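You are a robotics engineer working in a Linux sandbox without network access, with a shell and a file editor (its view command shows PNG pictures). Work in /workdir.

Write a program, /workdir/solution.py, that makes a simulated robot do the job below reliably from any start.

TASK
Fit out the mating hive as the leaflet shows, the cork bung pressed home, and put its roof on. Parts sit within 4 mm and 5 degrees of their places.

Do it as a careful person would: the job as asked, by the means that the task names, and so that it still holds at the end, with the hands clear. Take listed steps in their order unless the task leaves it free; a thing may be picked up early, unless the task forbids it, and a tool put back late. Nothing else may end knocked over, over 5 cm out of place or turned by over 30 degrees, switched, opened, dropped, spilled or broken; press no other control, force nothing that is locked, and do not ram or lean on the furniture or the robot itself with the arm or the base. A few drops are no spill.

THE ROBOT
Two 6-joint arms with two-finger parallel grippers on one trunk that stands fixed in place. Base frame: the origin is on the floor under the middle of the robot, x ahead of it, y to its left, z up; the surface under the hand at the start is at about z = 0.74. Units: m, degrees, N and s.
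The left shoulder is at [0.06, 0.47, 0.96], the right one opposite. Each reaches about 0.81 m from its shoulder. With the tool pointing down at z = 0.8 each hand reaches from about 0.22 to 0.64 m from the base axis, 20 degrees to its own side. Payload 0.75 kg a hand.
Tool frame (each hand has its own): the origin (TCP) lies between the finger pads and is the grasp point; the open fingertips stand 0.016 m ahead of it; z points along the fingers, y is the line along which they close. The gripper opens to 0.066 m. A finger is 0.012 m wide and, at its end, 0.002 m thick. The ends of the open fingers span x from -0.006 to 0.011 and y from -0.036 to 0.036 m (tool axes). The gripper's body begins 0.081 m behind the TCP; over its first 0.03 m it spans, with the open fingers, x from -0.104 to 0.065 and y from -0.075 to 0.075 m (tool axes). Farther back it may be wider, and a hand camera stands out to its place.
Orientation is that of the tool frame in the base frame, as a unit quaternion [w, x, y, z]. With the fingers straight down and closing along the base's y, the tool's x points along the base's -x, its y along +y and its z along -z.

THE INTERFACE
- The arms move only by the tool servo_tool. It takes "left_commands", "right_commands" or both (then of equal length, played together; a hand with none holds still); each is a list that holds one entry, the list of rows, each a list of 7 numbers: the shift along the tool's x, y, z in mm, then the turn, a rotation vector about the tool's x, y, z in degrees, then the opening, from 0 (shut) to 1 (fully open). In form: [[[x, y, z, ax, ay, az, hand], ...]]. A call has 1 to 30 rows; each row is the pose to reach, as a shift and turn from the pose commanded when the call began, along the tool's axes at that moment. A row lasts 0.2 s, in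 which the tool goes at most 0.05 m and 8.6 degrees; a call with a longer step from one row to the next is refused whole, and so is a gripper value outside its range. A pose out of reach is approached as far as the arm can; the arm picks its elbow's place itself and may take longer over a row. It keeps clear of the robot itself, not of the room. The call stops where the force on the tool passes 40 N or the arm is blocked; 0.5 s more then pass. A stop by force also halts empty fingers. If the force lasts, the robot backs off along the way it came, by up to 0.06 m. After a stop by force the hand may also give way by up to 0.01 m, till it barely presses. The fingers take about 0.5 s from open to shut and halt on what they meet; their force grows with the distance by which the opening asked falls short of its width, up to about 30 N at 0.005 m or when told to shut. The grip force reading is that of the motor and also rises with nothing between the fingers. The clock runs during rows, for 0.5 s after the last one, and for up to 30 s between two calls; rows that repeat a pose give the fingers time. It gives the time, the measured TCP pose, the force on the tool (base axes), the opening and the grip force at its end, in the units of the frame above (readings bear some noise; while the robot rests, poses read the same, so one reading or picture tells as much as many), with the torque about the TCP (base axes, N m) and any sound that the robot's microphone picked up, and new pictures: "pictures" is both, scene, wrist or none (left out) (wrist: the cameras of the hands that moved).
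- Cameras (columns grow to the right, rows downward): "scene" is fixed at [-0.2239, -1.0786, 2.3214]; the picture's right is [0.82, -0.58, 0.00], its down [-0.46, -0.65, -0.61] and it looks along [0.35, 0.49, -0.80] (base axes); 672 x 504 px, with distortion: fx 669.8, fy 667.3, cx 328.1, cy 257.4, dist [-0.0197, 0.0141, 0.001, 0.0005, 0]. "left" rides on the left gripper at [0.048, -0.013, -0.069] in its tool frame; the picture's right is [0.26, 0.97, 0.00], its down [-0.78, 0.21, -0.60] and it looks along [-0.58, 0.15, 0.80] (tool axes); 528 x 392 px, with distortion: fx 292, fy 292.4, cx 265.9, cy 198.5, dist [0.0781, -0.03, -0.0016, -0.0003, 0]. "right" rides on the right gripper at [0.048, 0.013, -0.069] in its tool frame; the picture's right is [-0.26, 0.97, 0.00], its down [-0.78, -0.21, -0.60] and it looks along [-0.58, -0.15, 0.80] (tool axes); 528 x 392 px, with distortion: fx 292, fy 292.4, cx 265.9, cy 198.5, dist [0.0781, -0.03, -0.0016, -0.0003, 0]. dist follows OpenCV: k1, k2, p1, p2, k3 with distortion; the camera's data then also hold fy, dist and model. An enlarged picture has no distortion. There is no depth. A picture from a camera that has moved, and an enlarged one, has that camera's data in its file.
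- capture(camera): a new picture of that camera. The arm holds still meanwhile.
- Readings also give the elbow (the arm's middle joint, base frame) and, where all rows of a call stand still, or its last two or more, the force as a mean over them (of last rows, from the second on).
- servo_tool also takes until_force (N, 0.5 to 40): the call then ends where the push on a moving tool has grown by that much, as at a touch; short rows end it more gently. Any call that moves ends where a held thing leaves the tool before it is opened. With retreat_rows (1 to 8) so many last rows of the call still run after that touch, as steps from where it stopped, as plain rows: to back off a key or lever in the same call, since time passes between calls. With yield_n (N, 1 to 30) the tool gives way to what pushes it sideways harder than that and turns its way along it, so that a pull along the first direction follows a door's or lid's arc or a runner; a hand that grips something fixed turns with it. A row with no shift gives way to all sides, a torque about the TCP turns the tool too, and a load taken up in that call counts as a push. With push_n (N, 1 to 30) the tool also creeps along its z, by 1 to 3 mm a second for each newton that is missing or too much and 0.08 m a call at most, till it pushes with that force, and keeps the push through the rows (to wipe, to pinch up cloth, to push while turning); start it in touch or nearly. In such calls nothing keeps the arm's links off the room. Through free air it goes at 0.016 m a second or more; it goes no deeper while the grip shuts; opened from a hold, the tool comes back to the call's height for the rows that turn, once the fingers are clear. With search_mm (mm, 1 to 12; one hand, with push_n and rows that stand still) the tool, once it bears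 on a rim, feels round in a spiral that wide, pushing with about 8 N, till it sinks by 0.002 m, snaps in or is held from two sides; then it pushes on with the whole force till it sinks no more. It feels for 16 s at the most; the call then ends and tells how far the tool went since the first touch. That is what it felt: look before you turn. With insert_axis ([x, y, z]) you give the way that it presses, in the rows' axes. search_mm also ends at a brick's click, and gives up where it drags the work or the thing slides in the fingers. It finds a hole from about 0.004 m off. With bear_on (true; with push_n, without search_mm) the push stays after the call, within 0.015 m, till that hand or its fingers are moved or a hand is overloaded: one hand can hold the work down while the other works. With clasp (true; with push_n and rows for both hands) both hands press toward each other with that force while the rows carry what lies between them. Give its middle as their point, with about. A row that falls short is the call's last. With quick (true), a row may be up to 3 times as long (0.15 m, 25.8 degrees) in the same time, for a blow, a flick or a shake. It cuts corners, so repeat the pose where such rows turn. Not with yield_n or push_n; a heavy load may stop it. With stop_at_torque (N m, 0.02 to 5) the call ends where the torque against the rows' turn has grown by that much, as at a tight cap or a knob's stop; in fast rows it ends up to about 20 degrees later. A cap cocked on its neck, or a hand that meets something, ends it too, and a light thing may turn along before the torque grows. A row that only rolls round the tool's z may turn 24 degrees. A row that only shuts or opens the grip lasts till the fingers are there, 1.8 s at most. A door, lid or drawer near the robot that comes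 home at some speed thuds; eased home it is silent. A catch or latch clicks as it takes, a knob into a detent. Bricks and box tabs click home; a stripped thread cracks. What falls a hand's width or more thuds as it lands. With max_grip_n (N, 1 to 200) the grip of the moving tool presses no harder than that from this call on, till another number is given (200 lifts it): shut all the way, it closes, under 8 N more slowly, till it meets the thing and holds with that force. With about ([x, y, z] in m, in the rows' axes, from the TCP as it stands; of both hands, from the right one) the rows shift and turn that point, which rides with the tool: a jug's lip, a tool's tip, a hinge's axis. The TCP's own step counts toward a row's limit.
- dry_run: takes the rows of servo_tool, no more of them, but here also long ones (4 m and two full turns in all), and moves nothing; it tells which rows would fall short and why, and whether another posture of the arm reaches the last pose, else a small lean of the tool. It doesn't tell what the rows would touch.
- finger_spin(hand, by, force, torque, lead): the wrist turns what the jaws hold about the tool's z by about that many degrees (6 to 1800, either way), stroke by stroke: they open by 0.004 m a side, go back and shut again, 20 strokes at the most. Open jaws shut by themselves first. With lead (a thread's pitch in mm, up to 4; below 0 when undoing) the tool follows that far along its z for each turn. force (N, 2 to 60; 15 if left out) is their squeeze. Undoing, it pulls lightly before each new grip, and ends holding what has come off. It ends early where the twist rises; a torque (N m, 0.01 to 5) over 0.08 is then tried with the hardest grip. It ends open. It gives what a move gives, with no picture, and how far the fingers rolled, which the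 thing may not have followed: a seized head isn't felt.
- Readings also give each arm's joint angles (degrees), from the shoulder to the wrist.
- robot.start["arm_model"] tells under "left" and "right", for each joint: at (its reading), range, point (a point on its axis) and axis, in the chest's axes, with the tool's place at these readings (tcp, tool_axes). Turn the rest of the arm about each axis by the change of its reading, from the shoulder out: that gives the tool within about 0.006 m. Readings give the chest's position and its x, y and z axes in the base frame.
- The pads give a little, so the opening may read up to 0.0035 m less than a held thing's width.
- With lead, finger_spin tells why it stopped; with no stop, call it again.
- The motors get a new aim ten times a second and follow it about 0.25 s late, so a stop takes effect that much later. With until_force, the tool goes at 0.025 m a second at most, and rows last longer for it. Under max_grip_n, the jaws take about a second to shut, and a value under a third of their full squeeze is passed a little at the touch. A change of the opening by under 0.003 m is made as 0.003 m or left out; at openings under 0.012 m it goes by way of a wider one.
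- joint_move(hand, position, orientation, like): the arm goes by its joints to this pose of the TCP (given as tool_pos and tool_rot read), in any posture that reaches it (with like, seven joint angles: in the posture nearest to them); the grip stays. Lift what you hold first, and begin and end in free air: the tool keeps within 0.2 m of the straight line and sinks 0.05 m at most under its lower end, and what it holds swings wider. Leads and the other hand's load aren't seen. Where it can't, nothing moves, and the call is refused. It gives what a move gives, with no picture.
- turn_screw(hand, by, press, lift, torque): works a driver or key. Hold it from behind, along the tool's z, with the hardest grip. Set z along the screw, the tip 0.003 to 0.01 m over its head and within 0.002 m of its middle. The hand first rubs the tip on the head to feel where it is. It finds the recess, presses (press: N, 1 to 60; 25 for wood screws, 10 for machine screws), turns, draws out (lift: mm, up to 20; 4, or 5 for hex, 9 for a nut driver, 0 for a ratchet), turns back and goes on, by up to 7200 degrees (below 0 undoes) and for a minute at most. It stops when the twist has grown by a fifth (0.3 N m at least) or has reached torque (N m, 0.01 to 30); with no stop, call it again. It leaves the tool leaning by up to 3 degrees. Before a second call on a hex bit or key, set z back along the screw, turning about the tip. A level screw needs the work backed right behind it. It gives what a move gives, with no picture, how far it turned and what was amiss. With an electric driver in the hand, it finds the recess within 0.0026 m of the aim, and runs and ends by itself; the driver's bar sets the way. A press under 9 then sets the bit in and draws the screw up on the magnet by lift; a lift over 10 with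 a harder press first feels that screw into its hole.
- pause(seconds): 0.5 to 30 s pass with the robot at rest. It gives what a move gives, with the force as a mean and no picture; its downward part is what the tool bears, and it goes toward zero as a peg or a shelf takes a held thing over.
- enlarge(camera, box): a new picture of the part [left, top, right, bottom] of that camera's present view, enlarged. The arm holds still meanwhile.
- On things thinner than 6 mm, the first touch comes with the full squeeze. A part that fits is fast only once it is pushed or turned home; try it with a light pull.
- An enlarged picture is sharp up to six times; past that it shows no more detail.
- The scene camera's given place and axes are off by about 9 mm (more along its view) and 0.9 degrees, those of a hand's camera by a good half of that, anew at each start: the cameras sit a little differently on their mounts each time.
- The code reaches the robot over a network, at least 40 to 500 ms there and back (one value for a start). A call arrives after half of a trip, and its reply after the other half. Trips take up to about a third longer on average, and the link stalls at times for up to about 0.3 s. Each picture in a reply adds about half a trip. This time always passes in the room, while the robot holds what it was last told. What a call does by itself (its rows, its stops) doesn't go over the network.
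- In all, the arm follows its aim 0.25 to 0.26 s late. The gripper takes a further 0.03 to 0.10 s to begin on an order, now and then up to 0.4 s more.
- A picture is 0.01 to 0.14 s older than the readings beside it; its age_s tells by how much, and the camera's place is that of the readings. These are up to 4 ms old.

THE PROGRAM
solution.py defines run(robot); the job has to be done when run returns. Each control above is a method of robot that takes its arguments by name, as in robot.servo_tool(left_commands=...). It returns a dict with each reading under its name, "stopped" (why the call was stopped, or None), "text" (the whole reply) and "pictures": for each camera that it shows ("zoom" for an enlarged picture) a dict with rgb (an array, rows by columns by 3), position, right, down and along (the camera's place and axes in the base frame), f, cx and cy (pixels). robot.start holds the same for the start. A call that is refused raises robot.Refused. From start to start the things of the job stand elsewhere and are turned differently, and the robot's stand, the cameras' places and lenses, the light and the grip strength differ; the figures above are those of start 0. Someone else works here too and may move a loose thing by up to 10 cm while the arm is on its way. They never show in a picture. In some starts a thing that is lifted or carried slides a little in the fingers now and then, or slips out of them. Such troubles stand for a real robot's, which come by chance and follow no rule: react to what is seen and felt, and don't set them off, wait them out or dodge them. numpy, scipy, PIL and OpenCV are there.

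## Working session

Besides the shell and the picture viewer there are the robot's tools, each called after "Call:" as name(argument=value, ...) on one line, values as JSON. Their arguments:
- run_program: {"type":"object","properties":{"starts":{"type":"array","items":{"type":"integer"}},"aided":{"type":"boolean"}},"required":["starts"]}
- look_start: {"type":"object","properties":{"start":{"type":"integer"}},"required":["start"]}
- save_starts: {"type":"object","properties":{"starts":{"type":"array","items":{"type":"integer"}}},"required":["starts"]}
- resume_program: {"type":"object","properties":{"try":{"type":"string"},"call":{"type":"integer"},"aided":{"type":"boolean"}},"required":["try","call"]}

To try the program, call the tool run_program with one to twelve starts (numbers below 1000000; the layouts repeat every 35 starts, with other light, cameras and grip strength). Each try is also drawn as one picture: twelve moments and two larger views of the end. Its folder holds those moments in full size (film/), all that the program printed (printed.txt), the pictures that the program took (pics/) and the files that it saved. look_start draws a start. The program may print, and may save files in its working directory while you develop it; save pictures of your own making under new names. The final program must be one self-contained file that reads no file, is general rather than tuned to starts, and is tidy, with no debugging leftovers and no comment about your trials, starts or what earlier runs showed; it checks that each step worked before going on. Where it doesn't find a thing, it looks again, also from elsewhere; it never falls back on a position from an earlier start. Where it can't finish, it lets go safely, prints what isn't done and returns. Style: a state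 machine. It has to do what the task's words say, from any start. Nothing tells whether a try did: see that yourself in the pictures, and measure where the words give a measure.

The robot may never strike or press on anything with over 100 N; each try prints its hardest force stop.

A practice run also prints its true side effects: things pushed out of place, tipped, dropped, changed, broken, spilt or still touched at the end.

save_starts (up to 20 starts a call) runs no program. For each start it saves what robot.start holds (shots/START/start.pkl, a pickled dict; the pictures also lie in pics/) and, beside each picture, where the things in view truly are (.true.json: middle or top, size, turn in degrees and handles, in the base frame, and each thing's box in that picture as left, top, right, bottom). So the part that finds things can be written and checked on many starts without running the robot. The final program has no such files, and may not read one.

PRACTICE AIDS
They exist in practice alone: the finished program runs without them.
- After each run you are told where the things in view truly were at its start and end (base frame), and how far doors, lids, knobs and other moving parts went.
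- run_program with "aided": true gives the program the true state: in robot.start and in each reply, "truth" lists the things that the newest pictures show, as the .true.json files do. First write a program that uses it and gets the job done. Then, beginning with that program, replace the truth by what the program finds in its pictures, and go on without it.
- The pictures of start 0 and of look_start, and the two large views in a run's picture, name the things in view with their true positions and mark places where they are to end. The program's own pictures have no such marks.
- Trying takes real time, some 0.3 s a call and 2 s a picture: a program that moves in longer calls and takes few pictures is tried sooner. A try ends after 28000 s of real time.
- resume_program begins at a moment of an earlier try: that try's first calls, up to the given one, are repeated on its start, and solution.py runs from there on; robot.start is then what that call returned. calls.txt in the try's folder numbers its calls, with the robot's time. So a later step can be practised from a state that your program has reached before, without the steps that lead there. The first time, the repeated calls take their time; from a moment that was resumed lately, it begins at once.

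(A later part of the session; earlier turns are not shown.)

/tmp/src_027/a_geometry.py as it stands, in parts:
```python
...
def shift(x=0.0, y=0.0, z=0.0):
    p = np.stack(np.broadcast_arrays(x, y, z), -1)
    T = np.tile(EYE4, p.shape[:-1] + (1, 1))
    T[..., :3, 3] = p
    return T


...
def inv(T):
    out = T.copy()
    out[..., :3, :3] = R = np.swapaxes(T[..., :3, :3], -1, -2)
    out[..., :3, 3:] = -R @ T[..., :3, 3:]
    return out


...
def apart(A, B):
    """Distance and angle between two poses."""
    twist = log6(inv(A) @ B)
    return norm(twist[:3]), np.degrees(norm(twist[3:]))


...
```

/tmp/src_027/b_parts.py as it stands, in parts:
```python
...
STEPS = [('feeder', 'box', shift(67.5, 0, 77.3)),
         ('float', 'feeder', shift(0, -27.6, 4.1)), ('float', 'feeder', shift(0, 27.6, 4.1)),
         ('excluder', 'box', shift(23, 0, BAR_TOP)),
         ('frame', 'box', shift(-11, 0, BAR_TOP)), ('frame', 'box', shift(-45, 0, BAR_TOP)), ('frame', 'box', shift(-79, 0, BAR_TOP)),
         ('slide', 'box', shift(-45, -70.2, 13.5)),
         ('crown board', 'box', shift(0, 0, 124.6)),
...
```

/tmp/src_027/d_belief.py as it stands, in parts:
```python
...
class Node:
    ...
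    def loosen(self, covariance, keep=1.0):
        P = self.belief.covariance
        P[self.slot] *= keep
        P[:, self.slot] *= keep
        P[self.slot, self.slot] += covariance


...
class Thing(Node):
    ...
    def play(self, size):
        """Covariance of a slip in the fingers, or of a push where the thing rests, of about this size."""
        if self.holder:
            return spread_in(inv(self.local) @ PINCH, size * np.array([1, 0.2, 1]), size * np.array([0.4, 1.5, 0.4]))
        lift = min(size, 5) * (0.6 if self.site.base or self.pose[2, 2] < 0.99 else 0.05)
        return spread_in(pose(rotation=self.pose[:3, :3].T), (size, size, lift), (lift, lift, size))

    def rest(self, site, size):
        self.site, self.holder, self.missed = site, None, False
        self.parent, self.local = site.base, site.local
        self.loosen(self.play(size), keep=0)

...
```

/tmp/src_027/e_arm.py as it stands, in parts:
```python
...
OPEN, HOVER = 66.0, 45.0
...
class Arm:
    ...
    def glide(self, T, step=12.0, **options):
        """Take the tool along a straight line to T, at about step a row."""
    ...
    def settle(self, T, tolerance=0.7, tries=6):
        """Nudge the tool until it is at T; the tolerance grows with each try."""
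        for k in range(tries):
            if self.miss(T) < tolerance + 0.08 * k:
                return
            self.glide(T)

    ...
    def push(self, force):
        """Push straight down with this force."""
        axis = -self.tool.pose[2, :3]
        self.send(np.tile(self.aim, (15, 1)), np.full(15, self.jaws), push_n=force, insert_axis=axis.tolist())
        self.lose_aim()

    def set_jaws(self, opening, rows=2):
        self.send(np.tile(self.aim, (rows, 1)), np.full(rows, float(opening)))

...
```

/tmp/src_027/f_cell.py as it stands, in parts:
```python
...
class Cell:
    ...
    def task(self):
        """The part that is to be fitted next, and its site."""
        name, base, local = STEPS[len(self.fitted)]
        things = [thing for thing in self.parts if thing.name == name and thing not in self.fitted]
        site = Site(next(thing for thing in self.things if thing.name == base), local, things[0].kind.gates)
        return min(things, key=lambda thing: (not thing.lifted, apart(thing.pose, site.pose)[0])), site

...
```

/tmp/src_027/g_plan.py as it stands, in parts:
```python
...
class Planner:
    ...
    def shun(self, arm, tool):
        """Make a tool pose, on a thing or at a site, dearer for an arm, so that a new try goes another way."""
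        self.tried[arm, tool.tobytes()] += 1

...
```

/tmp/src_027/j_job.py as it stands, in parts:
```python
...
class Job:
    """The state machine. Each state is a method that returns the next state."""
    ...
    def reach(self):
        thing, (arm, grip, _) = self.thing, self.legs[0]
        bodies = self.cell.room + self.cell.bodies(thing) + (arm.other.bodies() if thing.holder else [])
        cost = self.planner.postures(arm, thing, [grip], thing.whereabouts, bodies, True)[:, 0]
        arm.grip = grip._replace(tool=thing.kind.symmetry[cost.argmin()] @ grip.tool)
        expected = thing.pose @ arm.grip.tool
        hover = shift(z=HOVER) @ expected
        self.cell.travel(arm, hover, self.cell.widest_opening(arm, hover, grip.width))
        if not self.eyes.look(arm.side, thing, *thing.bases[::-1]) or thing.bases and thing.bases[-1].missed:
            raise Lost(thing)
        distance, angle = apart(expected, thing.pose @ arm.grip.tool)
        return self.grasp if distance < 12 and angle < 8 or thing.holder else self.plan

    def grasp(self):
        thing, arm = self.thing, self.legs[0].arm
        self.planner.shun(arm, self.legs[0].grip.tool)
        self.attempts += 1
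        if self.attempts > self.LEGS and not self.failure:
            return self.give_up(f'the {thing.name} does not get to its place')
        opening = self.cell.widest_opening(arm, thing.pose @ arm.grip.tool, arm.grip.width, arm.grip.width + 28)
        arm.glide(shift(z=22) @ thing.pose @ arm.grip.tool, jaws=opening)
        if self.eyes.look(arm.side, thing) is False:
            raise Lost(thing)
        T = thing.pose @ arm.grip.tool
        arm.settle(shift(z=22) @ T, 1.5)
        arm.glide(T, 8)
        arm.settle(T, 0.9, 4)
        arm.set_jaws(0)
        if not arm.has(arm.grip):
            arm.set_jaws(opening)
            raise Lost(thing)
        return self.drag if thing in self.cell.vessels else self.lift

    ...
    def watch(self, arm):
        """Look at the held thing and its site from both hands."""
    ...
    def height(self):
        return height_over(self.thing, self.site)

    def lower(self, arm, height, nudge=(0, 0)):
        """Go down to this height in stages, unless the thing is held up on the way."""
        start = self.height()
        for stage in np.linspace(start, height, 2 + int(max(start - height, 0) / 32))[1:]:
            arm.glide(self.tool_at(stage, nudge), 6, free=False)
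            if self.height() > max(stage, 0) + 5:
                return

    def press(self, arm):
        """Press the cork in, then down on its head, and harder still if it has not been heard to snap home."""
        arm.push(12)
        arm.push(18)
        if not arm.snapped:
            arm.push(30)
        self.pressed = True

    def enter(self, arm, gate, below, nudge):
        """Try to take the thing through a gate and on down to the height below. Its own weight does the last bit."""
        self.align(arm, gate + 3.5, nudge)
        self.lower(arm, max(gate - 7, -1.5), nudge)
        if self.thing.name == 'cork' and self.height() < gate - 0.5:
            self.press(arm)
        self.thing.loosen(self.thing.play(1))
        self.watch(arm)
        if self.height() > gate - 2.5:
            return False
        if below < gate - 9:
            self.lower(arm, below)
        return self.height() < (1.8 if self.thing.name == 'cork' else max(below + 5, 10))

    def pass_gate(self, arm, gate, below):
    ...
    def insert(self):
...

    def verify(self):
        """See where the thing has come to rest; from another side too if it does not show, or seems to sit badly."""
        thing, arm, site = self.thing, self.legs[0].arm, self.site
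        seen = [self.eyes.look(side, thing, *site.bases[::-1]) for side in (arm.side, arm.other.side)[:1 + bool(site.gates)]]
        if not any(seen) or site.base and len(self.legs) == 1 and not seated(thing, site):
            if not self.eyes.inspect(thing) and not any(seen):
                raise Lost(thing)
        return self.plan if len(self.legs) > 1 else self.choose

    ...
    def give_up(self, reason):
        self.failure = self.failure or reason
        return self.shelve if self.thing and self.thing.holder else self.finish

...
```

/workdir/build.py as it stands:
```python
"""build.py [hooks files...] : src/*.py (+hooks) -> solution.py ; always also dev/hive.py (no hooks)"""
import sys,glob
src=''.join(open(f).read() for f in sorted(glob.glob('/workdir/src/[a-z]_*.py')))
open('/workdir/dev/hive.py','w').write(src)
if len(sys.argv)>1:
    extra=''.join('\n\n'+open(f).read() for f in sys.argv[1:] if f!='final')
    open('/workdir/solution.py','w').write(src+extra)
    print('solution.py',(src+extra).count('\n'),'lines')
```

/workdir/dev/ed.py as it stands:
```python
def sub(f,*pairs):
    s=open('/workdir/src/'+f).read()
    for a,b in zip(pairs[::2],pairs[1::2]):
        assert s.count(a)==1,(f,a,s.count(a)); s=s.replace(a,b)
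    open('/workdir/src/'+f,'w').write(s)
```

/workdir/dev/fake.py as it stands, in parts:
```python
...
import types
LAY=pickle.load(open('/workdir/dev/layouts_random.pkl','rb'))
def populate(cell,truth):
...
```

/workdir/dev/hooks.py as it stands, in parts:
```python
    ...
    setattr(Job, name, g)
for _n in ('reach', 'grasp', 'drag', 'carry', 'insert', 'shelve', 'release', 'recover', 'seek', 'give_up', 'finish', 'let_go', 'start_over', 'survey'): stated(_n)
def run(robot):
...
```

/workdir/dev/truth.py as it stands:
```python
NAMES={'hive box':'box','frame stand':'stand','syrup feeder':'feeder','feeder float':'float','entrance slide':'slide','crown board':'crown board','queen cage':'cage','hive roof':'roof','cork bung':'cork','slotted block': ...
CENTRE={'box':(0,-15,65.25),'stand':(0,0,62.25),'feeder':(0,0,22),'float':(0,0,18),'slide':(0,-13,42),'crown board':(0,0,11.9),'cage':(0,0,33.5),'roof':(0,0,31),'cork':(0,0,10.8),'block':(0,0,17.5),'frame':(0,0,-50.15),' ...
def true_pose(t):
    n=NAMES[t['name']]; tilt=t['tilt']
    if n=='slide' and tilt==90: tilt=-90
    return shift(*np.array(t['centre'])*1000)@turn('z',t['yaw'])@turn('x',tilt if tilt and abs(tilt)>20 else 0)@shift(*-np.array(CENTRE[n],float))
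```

```bash
cd /workdir; awk '$1>=40 && $1<=240' runs/027_start364/log.txt | grep -vE "settle|swing| try |right box|left box" | cut -c1-150 | head -120
```

```text
  44  141.6 PLAN feeder 2.8 R35>box 
  44  141.6 STAGE (array([ 400., -100.]), ['float']) (14.2s)
  44  141.6 PLAN feeder 2.8 R35>box 
  44  141.6 == reach feeder 
  47  162.8   pic 30 right feeder False 0.07/1 0.11/10 len 841 moved [0. 0. 0. 0. 0. 0.] 
  47  162.8 == recover feeder Lost(feeder)
  48  166.2 == seek feeder 
  51  173.9   pic 31 right feeder False 0.16/18 0.17/16 len 1344 moved [0. 0. 0. 0. 0. 0.] 
  54  180.6   pic 32 right block True 0.71/1 0.71/1 len 1434 moved [ 0.3  0.1  1.1  0.  -0.2  0. ] 
  54  180.6   pic 32 right roof True 0.74/5 0.74/4 len 1310 moved [-0.4  0.3 -1.6  0.4  0.2 -0.1] 
  55  180.6 FOUND feeder [ 353.8 -289.4  740. ] 
  55  180.6 look_down [ 420.4 -341.6  440.     0.     0. ] missing [] (3.2s)
  55  180.6 PLAN feeder 2.9 R35>box 
  55  180.6 STAGE (array([ 400., -100.]), ['float']) (13.5s)
  55  180.6 PLAN feeder 2.9 R35>box 
  55  180.6 == reach feeder 
  58  203.1   pic 34 right feeder True 0.65/5 0.65/3 len 936 moved [-3.2 -0.7  2.9 -0.1  0.2 -0.1] 
  58  203.1 == grasp feeder 
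  61  207.0   pic 35 right feeder True 0.61/0 0.60/0 len 928 moved [ 0.1  0.1  0.   0.  -0.  -0. ] 
  64  212.2     jaws right 0 -> 3.1 force 30.6 
  68  216.7   pic 36 right feeder True 0.61/1 0.61/0 len 602 moved [ 0.3  0.   0.9 -0.  -0.5 -0. ] 
  68  216.7   in hand [-0.6 -0.  -0.7  0.   0.5  0. ] 
  68  216.7 == carry feeder 
  71  236.1 == insert feeder 
  75  240.0   pic 37 left feeder True 0.59/17 0.59/2 len 1025 moved [-1.4  0.  -6.9 -0.2  2.2 -0.3] 
  76  240.0   pic 38 right feeder True 0.60/2 0.59/0 len 642 moved [-0.   0.2 -0.3  0.2  0.  -0. ] 
  84  251.4   pic 39 left feeder True 0.61/1 0.60/0 len 1032 moved [ 0.  -0.1 -0.3  0.   0.1  0. ] 
  85  251.4   pic 40 right feeder True 0.60/1 0.59/0 len 642 moved [-0.   0.1 -0.1  0.1  0.  -0. ] 
  87  256.7   lower 40.5 height 41.2 at [ 0.2 -1.2 41.1 -0.1 -0.   0.1] 
  89  257.9   pic 41 left feeder True 0.61/0 0.61/0 len 909 moved [-0.2  0.2  0.1 -0.   0.3  0. ] 
  90  257.9   pic 42 right feeder True 0.60/1 0.60/0 len 642 moved [-0.   0.1 -0.1  0.1 -0.  -0. ] 
  92  264.0   lower -1.5 height 11.7 at [-2.9  0.5 11.  -0.3  0.8 -0. ] 
  92  264.0   gate 47.5 False height 11.7 at [-2.9  0.5 11.  -0.3  0.8 -0. ] (5.7s)
  96  268.6   pic 43 left feeder True 0.38/12 0.61/1 len 1025 moved [ 4.2 -0.2  0.8  0.2 -6.2  0.4] 
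  97  268.6   pic 44 right feeder True 0.60/0 0.60/0 len 627 moved [-0.1  0.1 -0.1 -0.  -0.  -0.1] 
 100  274.0   pic 45 left feeder True 0.61/3 0.61/0 len 999 moved [-0.3 -0.  -0.5 -0.1  0.1 -0.2] 
 101  274.0   pic 46 right feeder True 0.59/0 0.58/0 len 632 moved [ 0.  0. -0.  0. -0. -0.] 
 104  280.5   lower 40.5 height 43.8 at [-1.7 -0.9 43.1 -0.6  0.4 -0.3] 
 106  281.7   pic 47 left feeder True 0.45/4 0.61/3 len 956 moved [ 0.2 -2.3 -0.  -3.3 -0.4  0.9] 
 107  281.7   pic 48 right feeder True 0.58/0 0.58/0 len 611 moved [-0.  0.  0. -0. -0. -0.] 
 107  281.7   gate 47.5 False height 46.8 at [-1.5 -3.1 43.1 -3.9  0.1  0.5] (5.5s)
 110  286.4   pic 49 left feeder True 0.56/7 0.62/2 len 959 moved [ 0.   0.4 -0.1  0.4  0.1 -0.1] 
 111  286.4   pic 50 right feeder True 0.48/8 0.54/1 len 607 moved [ 0.   0.2  0.1  0.1  0.  -0. ] 
 113  291.5   lower 40.5 height 46.1 at [-0.3  2.8 45.7 -0.2  0.4 -0.5] 
 115  292.7   pic 51 left feeder True 0.57/4 0.58/2 len 969 moved [-0.6  0.3 -1.1  0.6  0.1 -0.4] 
 116  292.7   pic 52 right feeder True 0.42/3 0.51/1 len 627 moved [-0.1  0.1 -0.1  0.1 -0.   0.1] 
 116  292.7   gate 47.5 False height 45.3 at [-0.9  3.2 44.7  0.4  0.4 -0.8] (3.7s)
 120  299.0   pic 53 left feeder True 0.57/1 0.60/1 len 977 moved [-0.   0.1  0.   0.1 -0.1 -0.1] 
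 121  299.0   pic 54 right feeder True 0.50/11 0.52/0 len 629 moved [ 0.1  0.1  0.3  0.1 -0.  -0. ] 
 128  311.3   lower 40.5 height 41.4 at [-0.9 -1.1 41.2  0.2 -0.1  0. ] 
 130  312.4   pic 55 left feeder True 0.59/3 0.59/1 len 832 moved [ 0.7  0.4  1.   0.5  0.  -0.2] 
 131  312.4   pic 56 right feeder True 0.58/6 0.60/0 len 629 moved [-0.1  0.3 -0.1  0.2 -0.   0. ] 
 133  318.9   lower -1.5 height -0.1 at [-3.2 -0.7 -0.3 -0.1  0.3 -0.4] 
 133  318.9   gate 47.5 True height -0.1 at [-3.2 -0.7 -0.3 -0.1  0.3 -0.4] (3.9s)
 133  318.9 == release feeder 
 134  320.4     jaws right 9 -> 8.1 force 0.1 
 137  325.2     jaws right 66 -> 65.5 force 0.1 
 139  326.4   pic 57 right feeder True 0.59/4 0.62/1 len 638 moved [-0.  -0.9  2.8  0.5 -0.8 -1.1] 
 140  326.4   pic 58 left feeder True 0.53/5 0.73/4 len 705 moved [-0.7 -9.2  2.1 -0.7  1.6  0.8] 
 143  336.8   pic 59 right feeder True 0.44/4 0.64/5 len 1242 moved [-0.7 10.8  0.5 -0.2 -0.4  0.1] 
 143  336.8 RELEASED feeder off [-1.5  0.8  5.2 -0.3  0.5 -0.2]  (4.1s)
 143  336.8 PLAN feeder 31.6 R45>box 
 143  336.8 PLAN feeder 31.6 R45>box 
 143  336.8 PLAN feeder 0.0 R0>box 
 143  336.8 PLAN feeder 0.2 R12>box 
 143  336.8 PLAN feeder 0.6 R24>box 
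 143  336.8 PLAN feeder 0.0 R0>box 
 143  336.8 STAGE (array([ 400., -100.]), ['float']) (17.8s)
 143  336.8 PLAN float 0.2 R12>(430,-380) 
 143  336.8 == reach float 
 147  371.0   pic 60 right float True 0.65/10 0.65/2 len 442 moved [ 0.2 -2.8  0.5 -0.1 -0.1 -0.1] 
 147  371.0 == grasp float 
 150  374.3   pic 61 right float True 0.65/1 0.65/1 len 450 moved [ 0.  -0.2  0.3  0.1 -0.   0. ] 
 152  378.1     jaws right 0 -> 12.6 force 31.0 
 156  382.8   pic 62 right float True 0.50/1 0.50/0 len 314 moved [ 0.   0.1  0.7  0.1 -0.4  0. ] 
 156  382.8   in hand [-0.  -0.  -0.7  0.1  0.4  0. ] 
 156  382.8 == carry float 
 158  397.2 == insert float 
 160  398.3   pic 63 right float True 0.55/0 0.55/0 len 314 moved [-0.   0.   0.2  0.  -0.  -0. ] 
 162  402.5   lower -1.5 height 0.6 at [ 1.1 -0.5  0.5 -0.2 -0.1  0.2] 
 162  402.5 == release float 
 163  404.6     jaws right 19 -> 18.5 force 0.2 
 166  409.2     jaws right 66 -> 66.1 force 0.0 
 168  410.4   pic 64 right float True 0.66/1 0.65/1 len 456 moved [ 1.1 -0.2  0.3 -0.   0.  -0.2] 
 168  410.4 RELEASED float off [ 0.6 -0.1  0.  -0.   0.  -0.2]  
 168  410.4 PLAN feeder 31.6 R45>box (2.0s)
 168  410.4 PLAN feeder 31.6 R45>box (2.1s)
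 168  410.4 PLAN feeder 0.0 R0>box 
 168  410.4 PLAN feeder 0.2 R12>box 
 168  410.4 PLAN feeder 0.6 R24>box 
 168  410.4 PLAN feeder 0.0 R0>box 
 168  410.4 STAGE (array([ 400., -100.]), []) (18.1s)
 168  410.4 == reach box 
 171  436.5 == grasp box 
 176  444.3     jaws right 0 -> 11.8 force 30.8 
 176  444.3 == drag box 
 177  448.9 == release box 
 178  450.0     jaws right 17 -> 17.1 force 0.7 
 181  454.9     jaws right 66 -> 65.5 force 0.1 
 183  456.0 RELEASED box off [-0.7  0.5 -0.  -0.1  0.  -0.2]  
 183  456.0 PLAN feeder 0.0 R0>box 
 183  456.0 STAGE None (4.8s)
 183  456.0 PLAN feeder 0.0 R0>box 
 183  456.0 == reach feeder 
 187  474.0   pic 68 right feeder True 0.64/11 0.68/3 len 884 moved [ 0.1 -0.6  0.3  0.1 -0.6 -0. ] 
 187  474.0 == grasp feeder 
 190  478.6   pic 69 right feeder True 0.68/1 0.72/3 len 716 moved [-0.1 -0.2 -0.2 -0.  -0.  -0. ] 
 196  487.8     jaws right 0 -> 3.1 force 30.7 
 198  491.7 STOPPED servo_tool stopped in row 6 (right hand): the held thing left the tool; the commanded pose is now the measured one
 198  491.7 TEXT stopped in row 6 (right hand): the held thing left the tool; the commanded pose is now the measured one
 198  491.7 == recover feeder Stopped('stopped in row 6 (right hand): the held thing left the tool; the commanded pose is now the measured one')
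 199  494.2 == seek feeder 
 202  502.6   pic 70 left feeder True 0.67/5 0.71/2 len 960 moved [ 2.9  0.6 -3.6  0.4  1.   0.6] 
 202  502.6 PLAN float 0.1 R0>feeder 
 202  502.6 STAGE None (4.1s)
 202  502.6 PLAN float 0.1 R0>feeder 
 202  502.6 == reach float 
 206  519.8   pic 71 right float True 0.61/0 0.61/0 len 473 moved [-0.2 -0.3  0.4 -0.1  0.1  0.1] 
 206  519.8 == grasp float 
 209  523.1   pic 72 right float True 0.59/1 0.59/0 len 475 moved [ 0.1  0.2 -0.1 -0.1  0.   0. ] 
```

```bash
cd /workdir; awk '$1>=270 && $1<=330' runs/027_start367/log.txt | grep -vE "settle|swing| try |right box|left box" | cut -c1-150 | head -50
```

```text
 273  709.0   pic 85 left excluder True 0.73/1 0.74/1 len 236 moved [ 0.   0.6 -0.1  0.1  0.2  0.1] 
 273  709.0   in hand [ 0.6  0.   0.3  0.2  0.1 -0.1] 
 273  709.0 == carry excluder 
 277  733.5 == insert excluder 
 280  736.0   pic 86 right excluder True 0.50/25 0.60/2 len 837 moved [-0.   0.1 -7.6  0.2 -0.7 -0.7] 
 281  736.0   pic 87 left excluder True 0.67/2 0.71/3 len 193 moved [-0.1  0.   0.   0.  -0.   0.1] 
 288  745.6   pic 88 right excluder True 0.65/1 0.65/0 len 840 moved [ 0.2 -0.2  0.   0.   0.  -0.1] 
 289  745.6   pic 89 left excluder True 0.63/2 0.71/2 len 198 moved [-0.1  0.   0.   0.  -0.   0. ] 
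 290  749.0   lower 103.0 height 103.6 at [ -1.2  -0.5 103.5   0.   -0.    0. ] 
 292  750.1   pic 90 right excluder True 0.60/0 0.60/0 len 832 moved [ 0.1 -0.2 -0.1 -0.  -0.1 -0.1] 
 293  750.1   pic 91 left excluder True 0.65/3 0.71/2 len 198 moved [-0.1 -0.   0.   0.  -0.   0.1] 
 294  753.5   lower 99.5 height 100.2 at [ -1.2  -0.8 100.1   0.1  -0.1   0.2] 
 294  753.5   gate 110.0 True height 100.2 at [ -1.2  -0.8 100.1   0.1  -0.1   0.2] (5.6s)
 295  755.5 STOPPED servo_tool stopped in row 3 (left hand): the held thing left the tool; the commanded pose is now the measured one
 295  755.5 TEXT stopped in row 3 (left hand): the held thing left the tool; the commanded pose is now the measured one
 295  755.5 == recover excluder Stopped('stopped in row 3 (left hand): the held thing left the tool; the commanded pose is now the measured one')
 295  755.5 == seek excluder 
 298  760.1   pic 92 left excluder True 0.68/1 0.71/3 len 519 moved [ 0.5  0.4 -1.8  1.2  0.2  0.3] 
 298  760.1 PLAN frame 0.6 L24>box 
 298  760.1 STAGE None (2.2s)
 298  760.1 PLAN frame 0.6 L24>box 
 298  760.1 == reach frame 
 301  768.6   pic 93 left stand True 0.63/8 0.63/4 len 1748 moved [-1.9  0.   0.4 -0.   0.6 -0.1] 
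 301  768.6   pic 93 left frame True 0.76/3 0.76/0 len 616 moved [ 0.1  1.4  0.1  0.2  0.3 -0. ] 
 301  768.6 == grasp frame 
 304  772.3   pic 94 left frame True 0.66/0 0.68/0 len 736 moved [-0.   0.  -0.1  0.  -0.2  0. ] 
 308  778.2     jaws left 0 -> 14.8 force 33.1 
 312  783.9   pic 95 left frame True 0.53/0 0.56/0 len 433 moved [-0.1 -0.1 -0.1 -0.6 -0.1 -0. ] 
 312  783.9   in hand [0.1 0.1 0.2 0.1 0.6 0. ] 
 312  783.9 == carry frame 
 314  791.2 == insert frame 
 317  793.7   pic 96 right frame True 0.72/8 0.71/1 len 1125 moved [ 0.1 -1.  -3.8  0.5  0.6  0.1] 
 318  793.7   pic 97 left frame True 0.66/10 0.64/0 len 421 moved [-0.  -0.1  0.1 -0.  -0.2  0.1] 
 322  799.4   pic 98 right frame True 0.71/1 0.71/0 len 1354 moved [-0.1 -0.1  0.1 -0.1 -0.1 -0. ] 
 323  799.4   pic 99 left frame True 0.65/8 0.64/0 len 426 moved [ 0.  -0.   0.  -0.  -0.1  0. ] 
 326  805.1   lower 100.5 height 99.8 at [ 0.5 -0.  99.8  0.   0.   0. ] 
 328  806.2   pic 100 right frame True 0.70/1 0.70/0 len 1196 moved [-0.1 -0.3 -0.5  0.3  0.4 -0.1] 
 329  806.2   pic 101 left frame True 0.61/1 0.63/0 len 413 moved [ 0. -0.  0.  0. -0.  0.] 
```

```bash
cd /workdir; python3 - <<'E'
import sys
sys.path.insert(0,'/workdir/dev')
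from ed import sub
sub('j_job.py',
"""        distance, angle = apart(expected, thing.pose @ arm.grip.tool)
        return self.grasp if distance < 12 and angle < 8 or thing.holder else self.plan
""",
"""        distance, angle = apart(expected, thing.pose @ arm.grip.tool)
        if not thing.holder and (distance > 12 or angle > 8):
            return self.plan
        self.planner.shun(arm, grip.tool)
        self.attempts += 1
        if self.attempts > self.LEGS and not self.failure:
            return self.give_up(f'the {thing.name} does not get to its place')
        return self.thumb if self.plugged() and not thing.holder else self.grasp
""",
"""        self.planner.shun(arm, self.legs[0].grip.tool)
        self.attempts += 1
        if self.attempts > self.LEGS and not self.failure:
            return self.give_up(f'the {thing.name} does not get to its place')
        opening =""",
"""        opening =""",
'''    def press(self, arm):
        """Press the cork in, then down on its head, and harder still if it has not been heard to snap home."""
        arm.push(12)
        arm.push(18)
        if not arm.snapped:
            arm.push(30)
        self.pressed = True

''', '',
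"""        if self.thing.name == 'cork' and self.height() < gate - 0.5:
            self.press(arm)
        self.thing.loosen(self.thing.play(1))
        self.watch(arm)
        if self.height() > gate - 2.5:
            return False
        if below < gate - 9:
            self.lower(arm, below)
        return self.height() < (1.8 if self.thing.name == 'cork' else max(below + 5, 10))
""",
"""        if self.thing.name == 'cork':
            return self.plug(arm, gate)
        self.thing.loosen(self.thing.play(1))
        self.watch(arm)
        if self.height() > gate - 2.5:
            return False
        if below < gate - 9:
            self.lower(arm, below)
        return self.height() < max(below + 5, 10)

    def plug(self, arm, gate):
        \"\"\"Press the held cork down. Tell whether it snapped home, or at least stands in its hole.\"\"\"
        if self.height() < gate - 0.5:
            arm.push(12)
            arm.push(18)
        self.pressed = arm.snapped
        if not self.pressed:
            self.thing.loosen(self.thing.play(2))
            self.watch(arm)
        return self.pressed or self.plugged()

    def plugged(self):
        \"\"\"Whether the cork is the thing in work, and its foot is in its hole.\"\"\"
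        thing, site = self.cell.task()
        x, y, z = (inv(site.pose) @ thing.pose)[:3, 3]
        return thing is self.thing and thing.name == 'cork' and np.hypot(x, y) < 4 and z < 4.8
""",
"""    def verify(self):
""",
"""    def thumb(self):
        \"\"\"Press a cork that stands in its hole home with the tips of the shut fingers.\"\"\"
        thing, arm, self.site = self.thing, self.legs[0].arm, self.thing.site
        touch = shift(z=11.5) @ thing.pose @ arm.grip.tool
        arm.set_jaws(0)
        arm.glide(shift(z=6) @ touch, 8)
        arm.settle(shift(z=6) @ touch, 1.5, 3)
        arm.glide(shift(z=-1) @ touch, 4, free=False)
        arm.push(18)
        if not arm.snapped:
            arm.push(28)
        self.pressed = True
        thing.rest(self.site, 2.5)
        arm.glide(shift(z=HOVER) @ touch, 8, free=False)
        arm.set_jaws(OPEN)
        return self.verify

    def verify(self):
""")
E
sed -n 85,120p src/j_job.py; grep -n "pressed\|snapped" src/*.py
```

```text
            self.legs = planner.plan(thing, self.goals)[1]
        if not self.legs:
            self.failure = self.failure or f'no place to put the {thing.name} down'
        return self.carry if self.legs else self.let_go

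    # -- taking

    def reach(self):
        thing, (arm, grip, _) = self.thing, self.legs[0]
        bodies = self.cell.room + self.cell.bodies(thing) + (arm.other.bodies() if thing.holder else [])
        cost = self.planner.postures(arm, thing, [grip], thing.whereabouts, bodies, True)[:, 0]
        arm.grip = grip._replace(tool=thing.kind.symmetry[cost.argmin()] @ grip.tool)
        expected = thing.pose @ arm.grip.tool
        hover = shift(z=HOVER) @ expected
        self.cell.travel(arm, hover, self.cell.widest_opening(arm, hover, grip.width))
        if not self.eyes.look(arm.side, thing, *thing.bases[::-1]) or thing.bases and thing.bases[-1].missed:
            raise Lost(thing)
        distance, angle = apart(expected, thing.pose @ arm.grip.tool)
        if not thing.holder and (distance > 12 or angle > 8):
            return self.plan
        self.planner.shun(arm, grip.tool)
        self.attempts += 1
        if self.attempts > self.LEGS and not self.failure:
            return self.give_up(f'the {thing.name} does not get to its place')
        return self.thumb if self.plugged() and not thing.holder else self.grasp

    def grasp(self):
        thing, arm = self.thing, self.legs[0].arm
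        opening = self.cell.widest_opening(arm, thing.pose @ arm.grip.tool, arm.grip.width, arm.grip.width + 28)
        arm.glide(shift(z=22) @ thing.pose @ arm.grip.tool, jaws=opening)
        if self.eyes.look(arm.side, thing) is False:
            raise Lost(thing)
        T = thing.pose @ arm.grip.tool
        arm.settle(shift(z=22) @ T, 1.5)
        arm.glide(T, 8)
        arm.settle(T, 0.9, 4)
src/e_arm.py:126:        self.calibrated = self.creeping = self.snapped = False
src/e_arm.py:234:            self.snapped |= 'snap' in reply['text']
src/j_job.py:20:        self.haunts, self.pressed = [], False
src/j_job.py:62:        if seated(self.thing, site) and (self.pressed or self.thing.name != 'cork'):
src/j_job.py:131:        arm.held, arm.snapped, thing.lifted, self.pressed = thing, False, True, False
src/j_job.py:231:        """Press the held cork down. Tell whether it snapped home, or at least stands in its hole."""
src/j_job.py:235:        self.pressed = arm.snapped
src/j_job.py:236:        if not self.pressed:
src/j_job.py:239:        return self.pressed or self.plugged()
src/j_job.py:287:        if not arm.snapped:
src/j_job.py:289:        self.pressed = True
```

```bash
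cd /workdir; cat > dev/thumb.py <<'E'
# dev: only crown board and cork; the cork is not pressed in the grip, so that the fingertips have to do it
_choose, _plug = Job.choose, Job.plug
def choose(self):
    cell = self.cell
    while len(cell.fitted) < len(STEPS) and len(cell.fitted) not in (8, 9):
        thing = cell.task()[0]; cell.fitted.append(thing)
        if thing.name == 'feeder': cell.fitted += [t for t in cell.parts if t.name == 'float']
    return _choose(self)
Job.choose = choose
def plug(self, arm, gate):
    return _plug(self, arm, -100)
Job.plug = plug
E
sed -i "s/for _n in ('reach', 'grasp',/for _n in ('reach', 'thumb', 'grasp',/" dev/hooks.py
python3 build.py dev/truth.py dev/hooks.py dev/thumb.py
```

```text
solution.py 2353 lines
```

Call:
run_program(starts=[355,358,366,364], aided=true)

```text
start 355: the program ran to its end; ended at 362 s after 120 calls; force stops 0; side effects: none; picture: runs/028_start355/film.png
truly, at the start (base frame, m): hive box middle [0.424, -0.165, 0.805], turned -90.0 degrees; comb frame middle [0.488, 0.164, 0.814], turned -82.0 degrees; comb frame middle [0.496, 0.114, 0.814], turned -82.0 degrees; comb frame middle [0.503, 0.065, 0.814], turned -82.0 degrees; queen excluder middle [0.51, 0.015, 0.809], turned -82.0 degrees; syrup feeder middle [0.367, -0.339, 0.762], turned -116.0 degrees; feeder float middle [0.311, -0.434, 0.758], turned -83.0 degrees; feeder float middle [0.52, -0.385, 0.758], turned -101.0 degrees; entrance slide middle [0.626, -0.328, 0.744], turned -150.0 degrees; crown board middle [0.546, 0.326, 0.752], turned 160.0 degrees; queen cage middle [0.379, -0.455, 0.773], turned -64.0 degrees; hive roof middle [0.614, -0.596, 0.771], turned 95.0 degrees; cork bung middle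 [0.551, -0.204, 0.751], turned -135.0 degrees; frame stand middle [0.499, 0.089, 0.802], turned -82.0 degrees; slotted block middle [0.355, -0.555, 0.757], turned -90.0 degrees
truly, at the end (base frame, m): hive box middle [0.382, -0.16, 0.805], turned -90.0 degrees; comb frame middle [0.488, 0.164, 0.814], turned -82.0 degrees; comb frame middle [0.496, 0.114, 0.814], turned -82.0 degrees; comb frame middle [0.503, 0.065, 0.814], turned -82.0 degrees; queen excluder middle [0.51, 0.015, 0.809], turned -82.0 degrees; syrup feeder middle [0.465, -0.498, 0.762], turned 0.0 degrees; feeder float middle [0.311, -0.434, 0.758], turned -83.0 degrees; feeder float middle [0.368, -0.68, 0.758], turned -100.0 degrees; entrance slide middle [0.626, -0.328, 0.744], turned -150.0 degrees; crown board middle [0.546, 0.326, 0.752], turned 160.0 degrees; queen cage middle [0.379, -0.455, 0.773], turned -64.0 degrees; hive roof middle [0.614, -0.596, 0.771], turned 95.0 degrees; cork bung middle [0.551, -0.204, 0.751], turned -135.0 degrees; slotted block middle [0.355, -0.555, 0.757], turned -90.0 degrees
Not done: crown board, cork, cage, roof (no way to move the crown board).
fitted 8 troubles 0 calls 120 cpu 553

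start 358: the program ran to its end; ended at 598 s after 244 calls; force stops 0; side effects: none; picture: runs/028_start358/film.png
truly, at the start (base frame, m): hive box middle [0.478, -0.057, 0.805], turned -91.0 degrees; comb frame middle [0.49, 0.266, 0.814], turned -90.0 degrees; comb frame middle [0.49, 0.216, 0.814], turned -90.0 degrees; comb frame middle [0.49, 0.166, 0.814], turned -90.0 degrees; queen excluder middle [0.49, 0.116, 0.809], turned -90.0 degrees; syrup feeder middle [0.32, -0.25, 0.762], turned -112.0 degrees; feeder float middle [0.312, -0.37, 0.758], turned 134.0 degrees; feeder float middle [0.443, -0.401, 0.758], turned 24.0 degrees; entrance slide middle [0.319, -0.575, 0.753], turned -129.0 degrees; crown board middle [0.383, 0.382, 0.752], turned 3.0 degrees; queen cage middle [0.457, -0.512, 0.773], turned -120.0 degrees; hive roof middle [0.583, -0.352, 0.771], turned 85.0 degrees; cork bung middle [0.347, -0.04, 0.751], turned 79.0 degrees; frame stand middle [0.49, 0.191, 0.802], turned -90.0 degrees; slotted block middle [0.331, -0.465, 0.757], turned -92.0 degrees
truly, at the end (base frame, m): hive box middle [0.48, -0.088, 0.805], turned -93.0 degrees; comb frame middle [0.49, 0.266, 0.814], turned -90.0 degrees; comb frame middle [0.49, 0.216, 0.814], turned -90.0 degrees; comb frame middle [0.49, 0.166, 0.814], turned -90.0 degrees; queen excluder middle [0.49, 0.116, 0.809], turned -90.0 degrees; syrup feeder middle [0.32, -0.25, 0.762], turned -112.0 degrees; feeder float middle [0.312, -0.37, 0.758], turned 134.0 degrees; feeder float middle [0.443, -0.401, 0.758], turned 24.0 degrees; entrance slide middle [0.319, -0.575, 0.753], turned -129.0 degrees; crown board middle [0.494, -0.09, 0.877], turned -93.0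 degrees; queen cage middle [0.457, -0.512, 0.773], turned -120.0 degrees; hive roof middle [0.583, -0.352, 0.771], turned 85.0 degrees; cork bung middle [0.49, -0.158, 0.877], turned -164.0 degrees; slotted block middle [0.331, -0.465, 0.757], turned -92.0 degrees
The hive is fitted out and roofed.
fitted 12 troubles 1 calls 244 cpu 141

start 366: the program ran to its end; ended at 255 s after 80 calls; force stops 0; side effects: none; picture: runs/028_start366/film.png
truly, at the start (base frame, m): hive box middle [0.656, -0.116, 0.805], turned 172.0 degrees; comb frame middle [0.51, 0.179, 0.814], turned -90.0 degrees; comb frame middle [0.51, 0.129, 0.814], turned -90.0 degrees; comb frame middle [0.51, 0.079, 0.814], turned -90.0 degrees; queen excluder middle [0.511, 0.029, 0.809], turned -90.0 degrees; syrup feeder middle [0.489, -0.334, 0.762], turned -88.0 degrees; feeder float middle [0.38, -0.378, 0.758], turned -35.0 degrees; feeder float middle [0.446, -0.213, 0.758], turned 145.0 degrees; entrance slide middle [0.367, -0.478, 0.744], turned 176.0 degrees; crown board middle [0.522, 0.373, 0.752], turned 38.0 degrees; queen cage middle [0.728, -0.29, 0.773], turned 85.0 degrees; hive roof middle [0.669, -0.532, 0.771], turned -69.0 degrees; cork bung middle [0.433, -0.145, 0.751], turned 74.0 degrees; frame stand middle [0.51, 0.104, 0.802], turned -90.0 degrees
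truly, at the end (base frame, m): hive box middle [0.656, -0.116, 0.805], turned 172.0 degrees; comb frame middle [0.51, 0.179, 0.814], turned -90.0 degrees; comb frame middle [0.51, 0.129, 0.814], turned -90.0 degrees; comb frame middle [0.51, 0.079, 0.814], turned -90.0 degrees; queen excluder middle [0.511, 0.029, 0.809], turned -90.0 degrees; syrup feeder middle [0.489, -0.334, 0.762], turned -88.0 degrees; feeder float middle [0.38, -0.378, 0.758], turned -35.0 degrees; feeder float middle [0.446, -0.213, 0.758], turned 145.0 degrees; entrance slide middle [0.367, -0.478, 0.744], turned 176.0 degrees; crown board middle [0.522, 0.373, 0.752], turned 38.0 degrees; queen cage middle [0.728, -0.29, 0.773], turned 85.0 degrees; hive roof middle [0.669, -0.532, 0.771], turned -69.0 degrees; cork bung middle [0.433, -0.145, 0.751], turned 74.0 degrees; slotted block middle [0.455, -0.505, 0.757], turned -90.0 degrees
Not done: crown board, cork, cage, roof (no way to move the crown board).
fitted 8 troubles 0 calls 80 cpu 183

start 364: the program ran to its end; ended at 561 s after 229 calls; force stops 0; side effects: none; picture: runs/028_start364/film.png
truly, at the start (base frame, m): hive box middle [0.57, -0.132, 0.805], turned -4.0 degrees; comb frame middle [0.512, 0.168, 0.814], turned -98.0 degrees; comb frame middle [0.505, 0.118, 0.814], turned -98.0 degrees; comb frame middle [0.498, 0.069, 0.814], turned -98.0 degrees; queen excluder middle [0.491, 0.019, 0.809], turned -98.0 degrees; syrup feeder middle [0.417, -0.34, 0.762], turned 81.0 degrees; feeder float middle [0.306, -0.385, 0.758], turned 113.0 degrees; feeder float middle [0.398, -0.061, 0.758], turned -84.0 degrees; entrance slide middle [0.321, -0.486, 0.744], turned 174.0 degrees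; crown board middle [0.495, 0.355, 0.752], turned -82.0 degrees; queen cage middle [0.397, -0.627, 0.773], turned 74.0 degrees; hive roof middle [0.627, -0.387, 0.771], turned 118.0 degrees; cork bung middle [0.448, -0.263, 0.751], turned 128.0 degrees; frame stand middle [0.501, 0.093, 0.802], turned -98.0 degrees
truly, at the end (base frame, m): hive box middle [0.402, -0.118, 0.805], turned -5.0 degrees; comb frame middle [0.512, 0.168, 0.814], turned -98.0 degrees; comb frame middle [0.505, 0.118, 0.814], turned -98.0 degrees; comb frame middle [0.498, 0.069, 0.814], turned -98.0 degrees; queen excluder middle [0.491, 0.019, 0.809], turned -98.0 degrees; syrup feeder middle [0.417, -0.34, 0.762], turned 81.0 degrees; feeder float middle [0.306, -0.385, 0.758], turned 113.0 degrees; feeder float middle [0.368, -0.26, 0.758], turned 21.0 degrees; entrance slide middle [0.321, -0.486, 0.744], turned 174.0 degrees; crown board middle [0.404, -0.104, 0.877], turned -5.0 degrees; queen cage middle [0.397, -0.627, 0.773], turned 74.0 degrees; hive roof middle [0.627, -0.387, 0.771], turned 118.0 degrees; cork bung middle [0.472, -0.11, 0.876], turned -145.0 degrees; slotted block middle [0.405, -0.505, 0.757], turned -90.0 degrees
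The hive is fitted out and roofed.
fitted 12 troubles 1 calls 229 cpu 207
```

```bash
cd /workdir; for s in 358 364; do echo "--- $s"; sed -n '/== insert cork/,$p' runs/028_start$s/log.txt | grep -vE "swing| try |right box|left box|crown board (True|None)" | cut -c1-170 | head -70; grep -E "recover" runs/028_start$s/log.txt | cut -c1-150; done
```

```text
--- 358
 128  333.7 == insert cork 
 130  337.0     settle right miss 1.6 
 132  338.5   pic 45 left cork True 0.56/0 0.56/0 len 131 moved [-0.5  0.2 -0.2 -0.  -0.4 -0. ] vs truth [ 0.7 -0.2 -0.7] tilt 1/0
 133  338.5   pic 46 right cork True 0.53/0 0.53/0 len 199 moved [0.  0.1 0.1 0.1 0.1 0. ] vs truth [ 0.8 -0.4 -0.8] tilt 1/0
 138  349.4     settle right miss 0.7 
 139  351.4   lower -1.0 height 4.7 at [ 0.7 -1.2  4.6 -0.1 -0.3  0.1] 
 141  352.8   pic 47 left cork True 0.54/0 0.54/0 len 131 moved [ 0.1  0.   0.2 -0.2 -0.2 -0. ] vs truth [ 1.2 -0.3 -0.9] tilt 1/1
 142  352.8   pic 48 right cork True 0.51/1 0.51/0 len 199 moved [ 0.  -0.   0.   0.1  0.1 -0. ] vs truth [ 1.5 -0.5 -1.1] tilt 1/1
 142  352.8   gate 6.0 True height 4.5 at [ 0.2 -1.4  4.4 -0.3 -0.5  0. ] (3.8s)
 142  352.8 == release cork 
 143  357.8     jaws right 35 -> 35.3 force 0.0 
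 146  363.2     jaws right 66 -> 66.0 force 0.1 
 148  364.7   pic 49 right cork False 0.31/1 0.42/5 len 239 moved [0. 0. 0. 0. 0. 0.] vs truth [ 0.7  0.8 -7.5] tilt 2/0
 149  364.7   pic 50 left cork True 0.59/20 0.58/5 len 217 moved [-1.7 -3.6  6.1  0.  -1.3  0.1] vs truth [ 3.7 -2.  -1.4] tilt 2/1
 152  376.3   pic 51 right cork True 0.47/5 0.47/1 len 247 moved [ 1.7  3.1  1.3  0.  -0.5 -0.1] vs truth [ 1.6  0.5 -0.1] tilt 2/2
 152  376.3 RELEASED cork off [ 0.  -0.5  7.3  0.1 -1.8  0. ] TRUE [0.1 1.2 7.4] tilt 2 yaw 79 (3.9s)
 152  376.3 PLAN cork 0.0 R0>crown board 
 152  376.3 STAGE None 
 152  376.3 PLAN cork 0.0 R0>crown board 
 152  376.3 == reach cork 
 155  387.8   pic 52 right cork True 0.44/1 0.43/0 len 243 moved [ 0.2  0.1 -0.   0.  -0.  -0. ] vs truth [ 1.6  0.6 -0.1] tilt 2/2
 155  387.8 == grasp cork 
 158  392.6   pic 53 right cork True 0.40/0 0.40/0 len 239 moved [ 0.1  0.1  0.  -0.  -0.1  0.1] vs truth [ 1.6  0.7 -0. ] tilt 2/2
 158  392.6     settle right miss 1.3 
 160  397.4     settle right miss 0.7 
 161  398.9     jaws right 0 -> 28.2 force 33.1 
 165  404.5   pic 54 right cork True 0.51/0 0.51/0 len 201 moved [ 0.1  0.1  0.5  0.  -0.2  0. ] vs truth [ 1.7  0.  -0.8] tilt 2/2
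 165  404.5   in hand [ 0.  -0.1 -0.5  0.   0.2  0. ] 
 165  404.5 == carry cork 
 167  410.5 == insert cork 
 168  412.2     settle right miss 1.3 
 170  413.6   pic 55 left cork True 0.55/0 0.55/0 len 122 moved [-0.1  0.  -0.3 -0.1  0.  -0. ] vs truth [ 1.5  0.1 -0.3] tilt 0/0
 171  413.6   pic 56 right cork True 0.50/1 0.50/0 len 201 moved [-0.   0.1  0.1  0.   0.1  0. ] vs truth [ 1.4  0.2 -0.2] tilt 0/1
 173  419.7     settle right miss 0.6 
 174  421.6   lower -1.0 height 4.4 at [ 0.2 -0.3  4.3 -0.2 -0.3 -0.1] 
 176  423.1   pic 57 left cork True 0.50/0 0.50/0 len 120 moved [-0.  -0.   0.3 -0.1 -0.5 -0. ] vs truth [ 1.7 -0.1 -0.9] tilt 0/1
 177  423.1   pic 58 right cork True 0.48/0 0.48/0 len 201 moved [ 0. -0.  0.  0.  0.  0.] vs truth [ 1.7 -0.1 -0.9] tilt 0/1
 177  423.1   gate 6.0 True height 4.7 at [ 0.2 -0.4  4.5 -0.2 -0.8 -0.1] (3.5s)
 177  423.1 == release cork 
 178  428.2     jaws right 35 -> 35.3 force 0.0 
 181  434.0     jaws right 66 -> 66.0 force 0.0 
 183  435.4   pic 59 right cork False 0.30/1 0.39/4 len 239 moved [0. 0. 0. 0. 0. 0.] vs truth [ 1.4  0.  -7.4] tilt 2/0
 184  435.4   pic 60 left cork True 0.61/20 0.61/5 len 217 moved [-0.6 -2.3  6.3 -1.  -1.2  0.1] vs truth [ 3.2 -1.3 -1.1] tilt 2/2
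 187  445.0   pic 61 right cork True 0.50/3 0.51/0 len 248 moved [ 0.6  2.1  0.9  0.  -0.1 -0.2] vs truth [ 1.5 -0.2 -0.3] tilt 2/2
 187  445.0 RELEASED cork off [-0.  -0.2  7.1 -0.9 -1.3 -0. ] TRUE [-0.7  1.   7.4] tilt 2 yaw 78 (3.6s)
 187  445.0 PLAN cork 0.7 R12>crown board 
 187  445.0 STAGE None 
 187  445.0 PLAN cork 0.7 R12>crown board 
 187  445.0 == reach cork 
 192  470.2   pic 62 right cork False 0.34/1 0.34/0 len 235 moved [0. 0. 0. 0. 0. 0.] vs truth [ 1.5 -0.2 -0.3] tilt 2/2
 192  470.2 == recover cork Lost(cork)
 192  470.2 == seek cork 
 195  480.4   pic 63 right cork True 0.61/14 0.61/4 len 217 moved [ 0.1 -1.9  6.3 -0.9 -1.4  0.2] vs truth [ 3.2 -0.6 -1.1] tilt 2/2
 195  480.4 PLAN cork 0.7 R12>crown board 
 195  480.4 STAGE None 
 195  480.4 PLAN cork 0.7 R12>crown board 
 195  480.4 == reach cork 
 198  490.5   pic 64 right cork True 0.41/2 0.41/0 len 243 moved [ 0.2  1.7  0.6 -0.   0.  -0.3] vs truth [ 1.4 -0.  -0.5] tilt 2/2
 198  490.5 == grasp cork 
 201  495.2   pic 65 right cork True 0.41/1 0.41/0 len 243 moved [ 0.1 -0.2  0.1 -0.  -0.  -0.1] vs truth [ 1.5  0.  -0.4] tilt 2/2
 201  495.2     settle right miss 1.0 
 202  498.3     settle right miss 0.4 
 203  499.8     jaws right 0 -> 28.5 force 33.3 
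 207  505.3   pic 66 right cork True 0.45/1 0.45/0 len 199 moved [-0.1 -0.   1.1 -0.4 -0.1  0. ] vs truth [ 1.5 -0.1 -1. ] tilt 2/2
 207  505.3   in hand [-0.1 -0.  -1.1  0.1 -0.4 -0. ] 
 207  505.3 == carry cork 
 209  516.7 == insert cork 
 210  518.4     settle right miss 0.9 
 212  519.8   pic 67 left cork True 0.49/0 0.50/0 len 116 moved [ 0.1 -0.2 -0.1  0.1  0.1  0. ] vs truth [ 0.9  0.1 -1. ] tilt 0/0
 213  519.8   pic 68 right cork True 0.48/0 0.48/0 len 199 moved [-0.  -0.   0.  -0.1  0.  -0. ] vs truth [ 1.8  0.1 -0. ] tilt 0/0
 192  470.2 == recover cork Lost(cork)
--- 364
 192  484.7 == insert cork 
 194  487.6     settle right miss 0.9 
 196  488.7   pic 59 left cork True 0.61/0 0.61/0 len 112 moved [ 0.6 -0.1 -0.4 -0.1  0.2  0. ] vs truth [ 1.3  1.1 -0.6] tilt 0/0
 197  488.7   pic 60 right cork True 0.58/0 0.58/0 len 205 moved [-0.  -0.1  0.  -0.2  0.1 -0. ] vs truth [ 1.3  1.1 -0.4] tilt 0/0
 198  492.6     settle right miss 0.5 
 199  494.3   lower -1.0 height 2.8 at [ 0.3 -0.3  2.6 -0.4 -0.3 -0. ] 
 201  495.5   pic 61 left cork True 0.67/0 0.61/0 len 105 moved [ 0.  -0.   0.3  0.  -0.   0. ] vs truth [ 1.3  1.9 -0.3] tilt 0/1
 202  495.5   pic 62 right cork True 0.58/0 0.59/0 len 205 moved [-0. -0.  0. -0.  0. -0.] vs truth [ 1.4  1.9 -0.4] tilt 0/1
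 202  495.5   gate 6.0 True height 3.0 at [ 0.3 -0.4  2.8 -0.5 -0.4 -0. ] (4.1s)
 202  495.5 == release cork 
 203  499.9     jaws right 35 -> 35.3 force 0.0 
 206  504.9     jaws right 66 -> 66.1 force 0.1 
 208  506.1   pic 63 right cork False 0.33/0 0.33/0 len 239 moved [0. 0. 0. 0. 0. 0.] vs truth [ 1.1  2.7 -4.2] tilt 8/0
 209  506.1   pic 64 left cork True 0.39/2 0.70/6 len 217 moved [ 0.3 -0.4  4.1 -0.7 -7.2  0.6] vs truth [ 1.4  1.6 -0.2] tilt 8/7
 212  512.5   pic 65 right cork True 0.54/1 0.54/0 len 247 moved [-0.   0.3  0.1  0.1 -0.2  0.4] vs truth [ 1.   1.6 -0.2] tilt 8/7
 212  512.5 RELEASED cork off [ 0.3 -0.1  4.2 -0.7 -7.4  1. ] TRUE [ 0.9 -1.5  4.7] tilt 8 yaw -52 (3.5s)
 212  512.5 PLAN cork 0.0 R0>crown board 
 212  512.5 STAGE None 
 212  512.5 PLAN cork 0.0 R0>crown board 
 212  512.5 == reach cork 
 216  526.6   pic 66 right cork True 0.55/0 0.55/0 len 243 moved [-0.   0.   0.1  0.  -0.  -0. ] vs truth [ 0.9  1.5 -0.1] tilt 8/7
 216  526.6 == thumb cork 
 217  529.2     jaws right 0 -> 0.0 force 24.8 
 219  532.4     settle right miss 1.3 
 221  537.8   push 18 at [ 0.2 -0.   4.2 -0.7 -7.4  1. ] force [5.1, 1.7, 21.4] 
 222  541.5 TEXT heard: snap
 222  541.5   push 28 at [ 0.2 -0.   4.2 -0.7 -7.4  1. ] force [1.3, -1.2, 33.1] 
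 224  546.3     jaws right 66 -> 65.8 force 0.1 
 226  547.5   pic 67 right cork True 0.52/0 0.52/0 len 235 moved [-0.1  0.1  0.8 -0.1 -0.1  0.1] vs truth [0.9 1.5 0.6] tilt 0/0
 227  547.5   pic 68 left cork True 0.70/1 0.70/0 len 157 moved [ 0.1  0.1 -0.4  0.   0.1 -0.1] vs truth [0.8 1.6 0.2] tilt 0/0
 227  547.5 RELEASED cork off [-0.1  0.2  0.5 -0.1 -0.  -0. ] TRUE [-0.1 -1.5  0.7] tilt 0 yaw -50 
 227  547.5 == finish cork 
  91  278.2 == recover crown board Lost(crown board)
```

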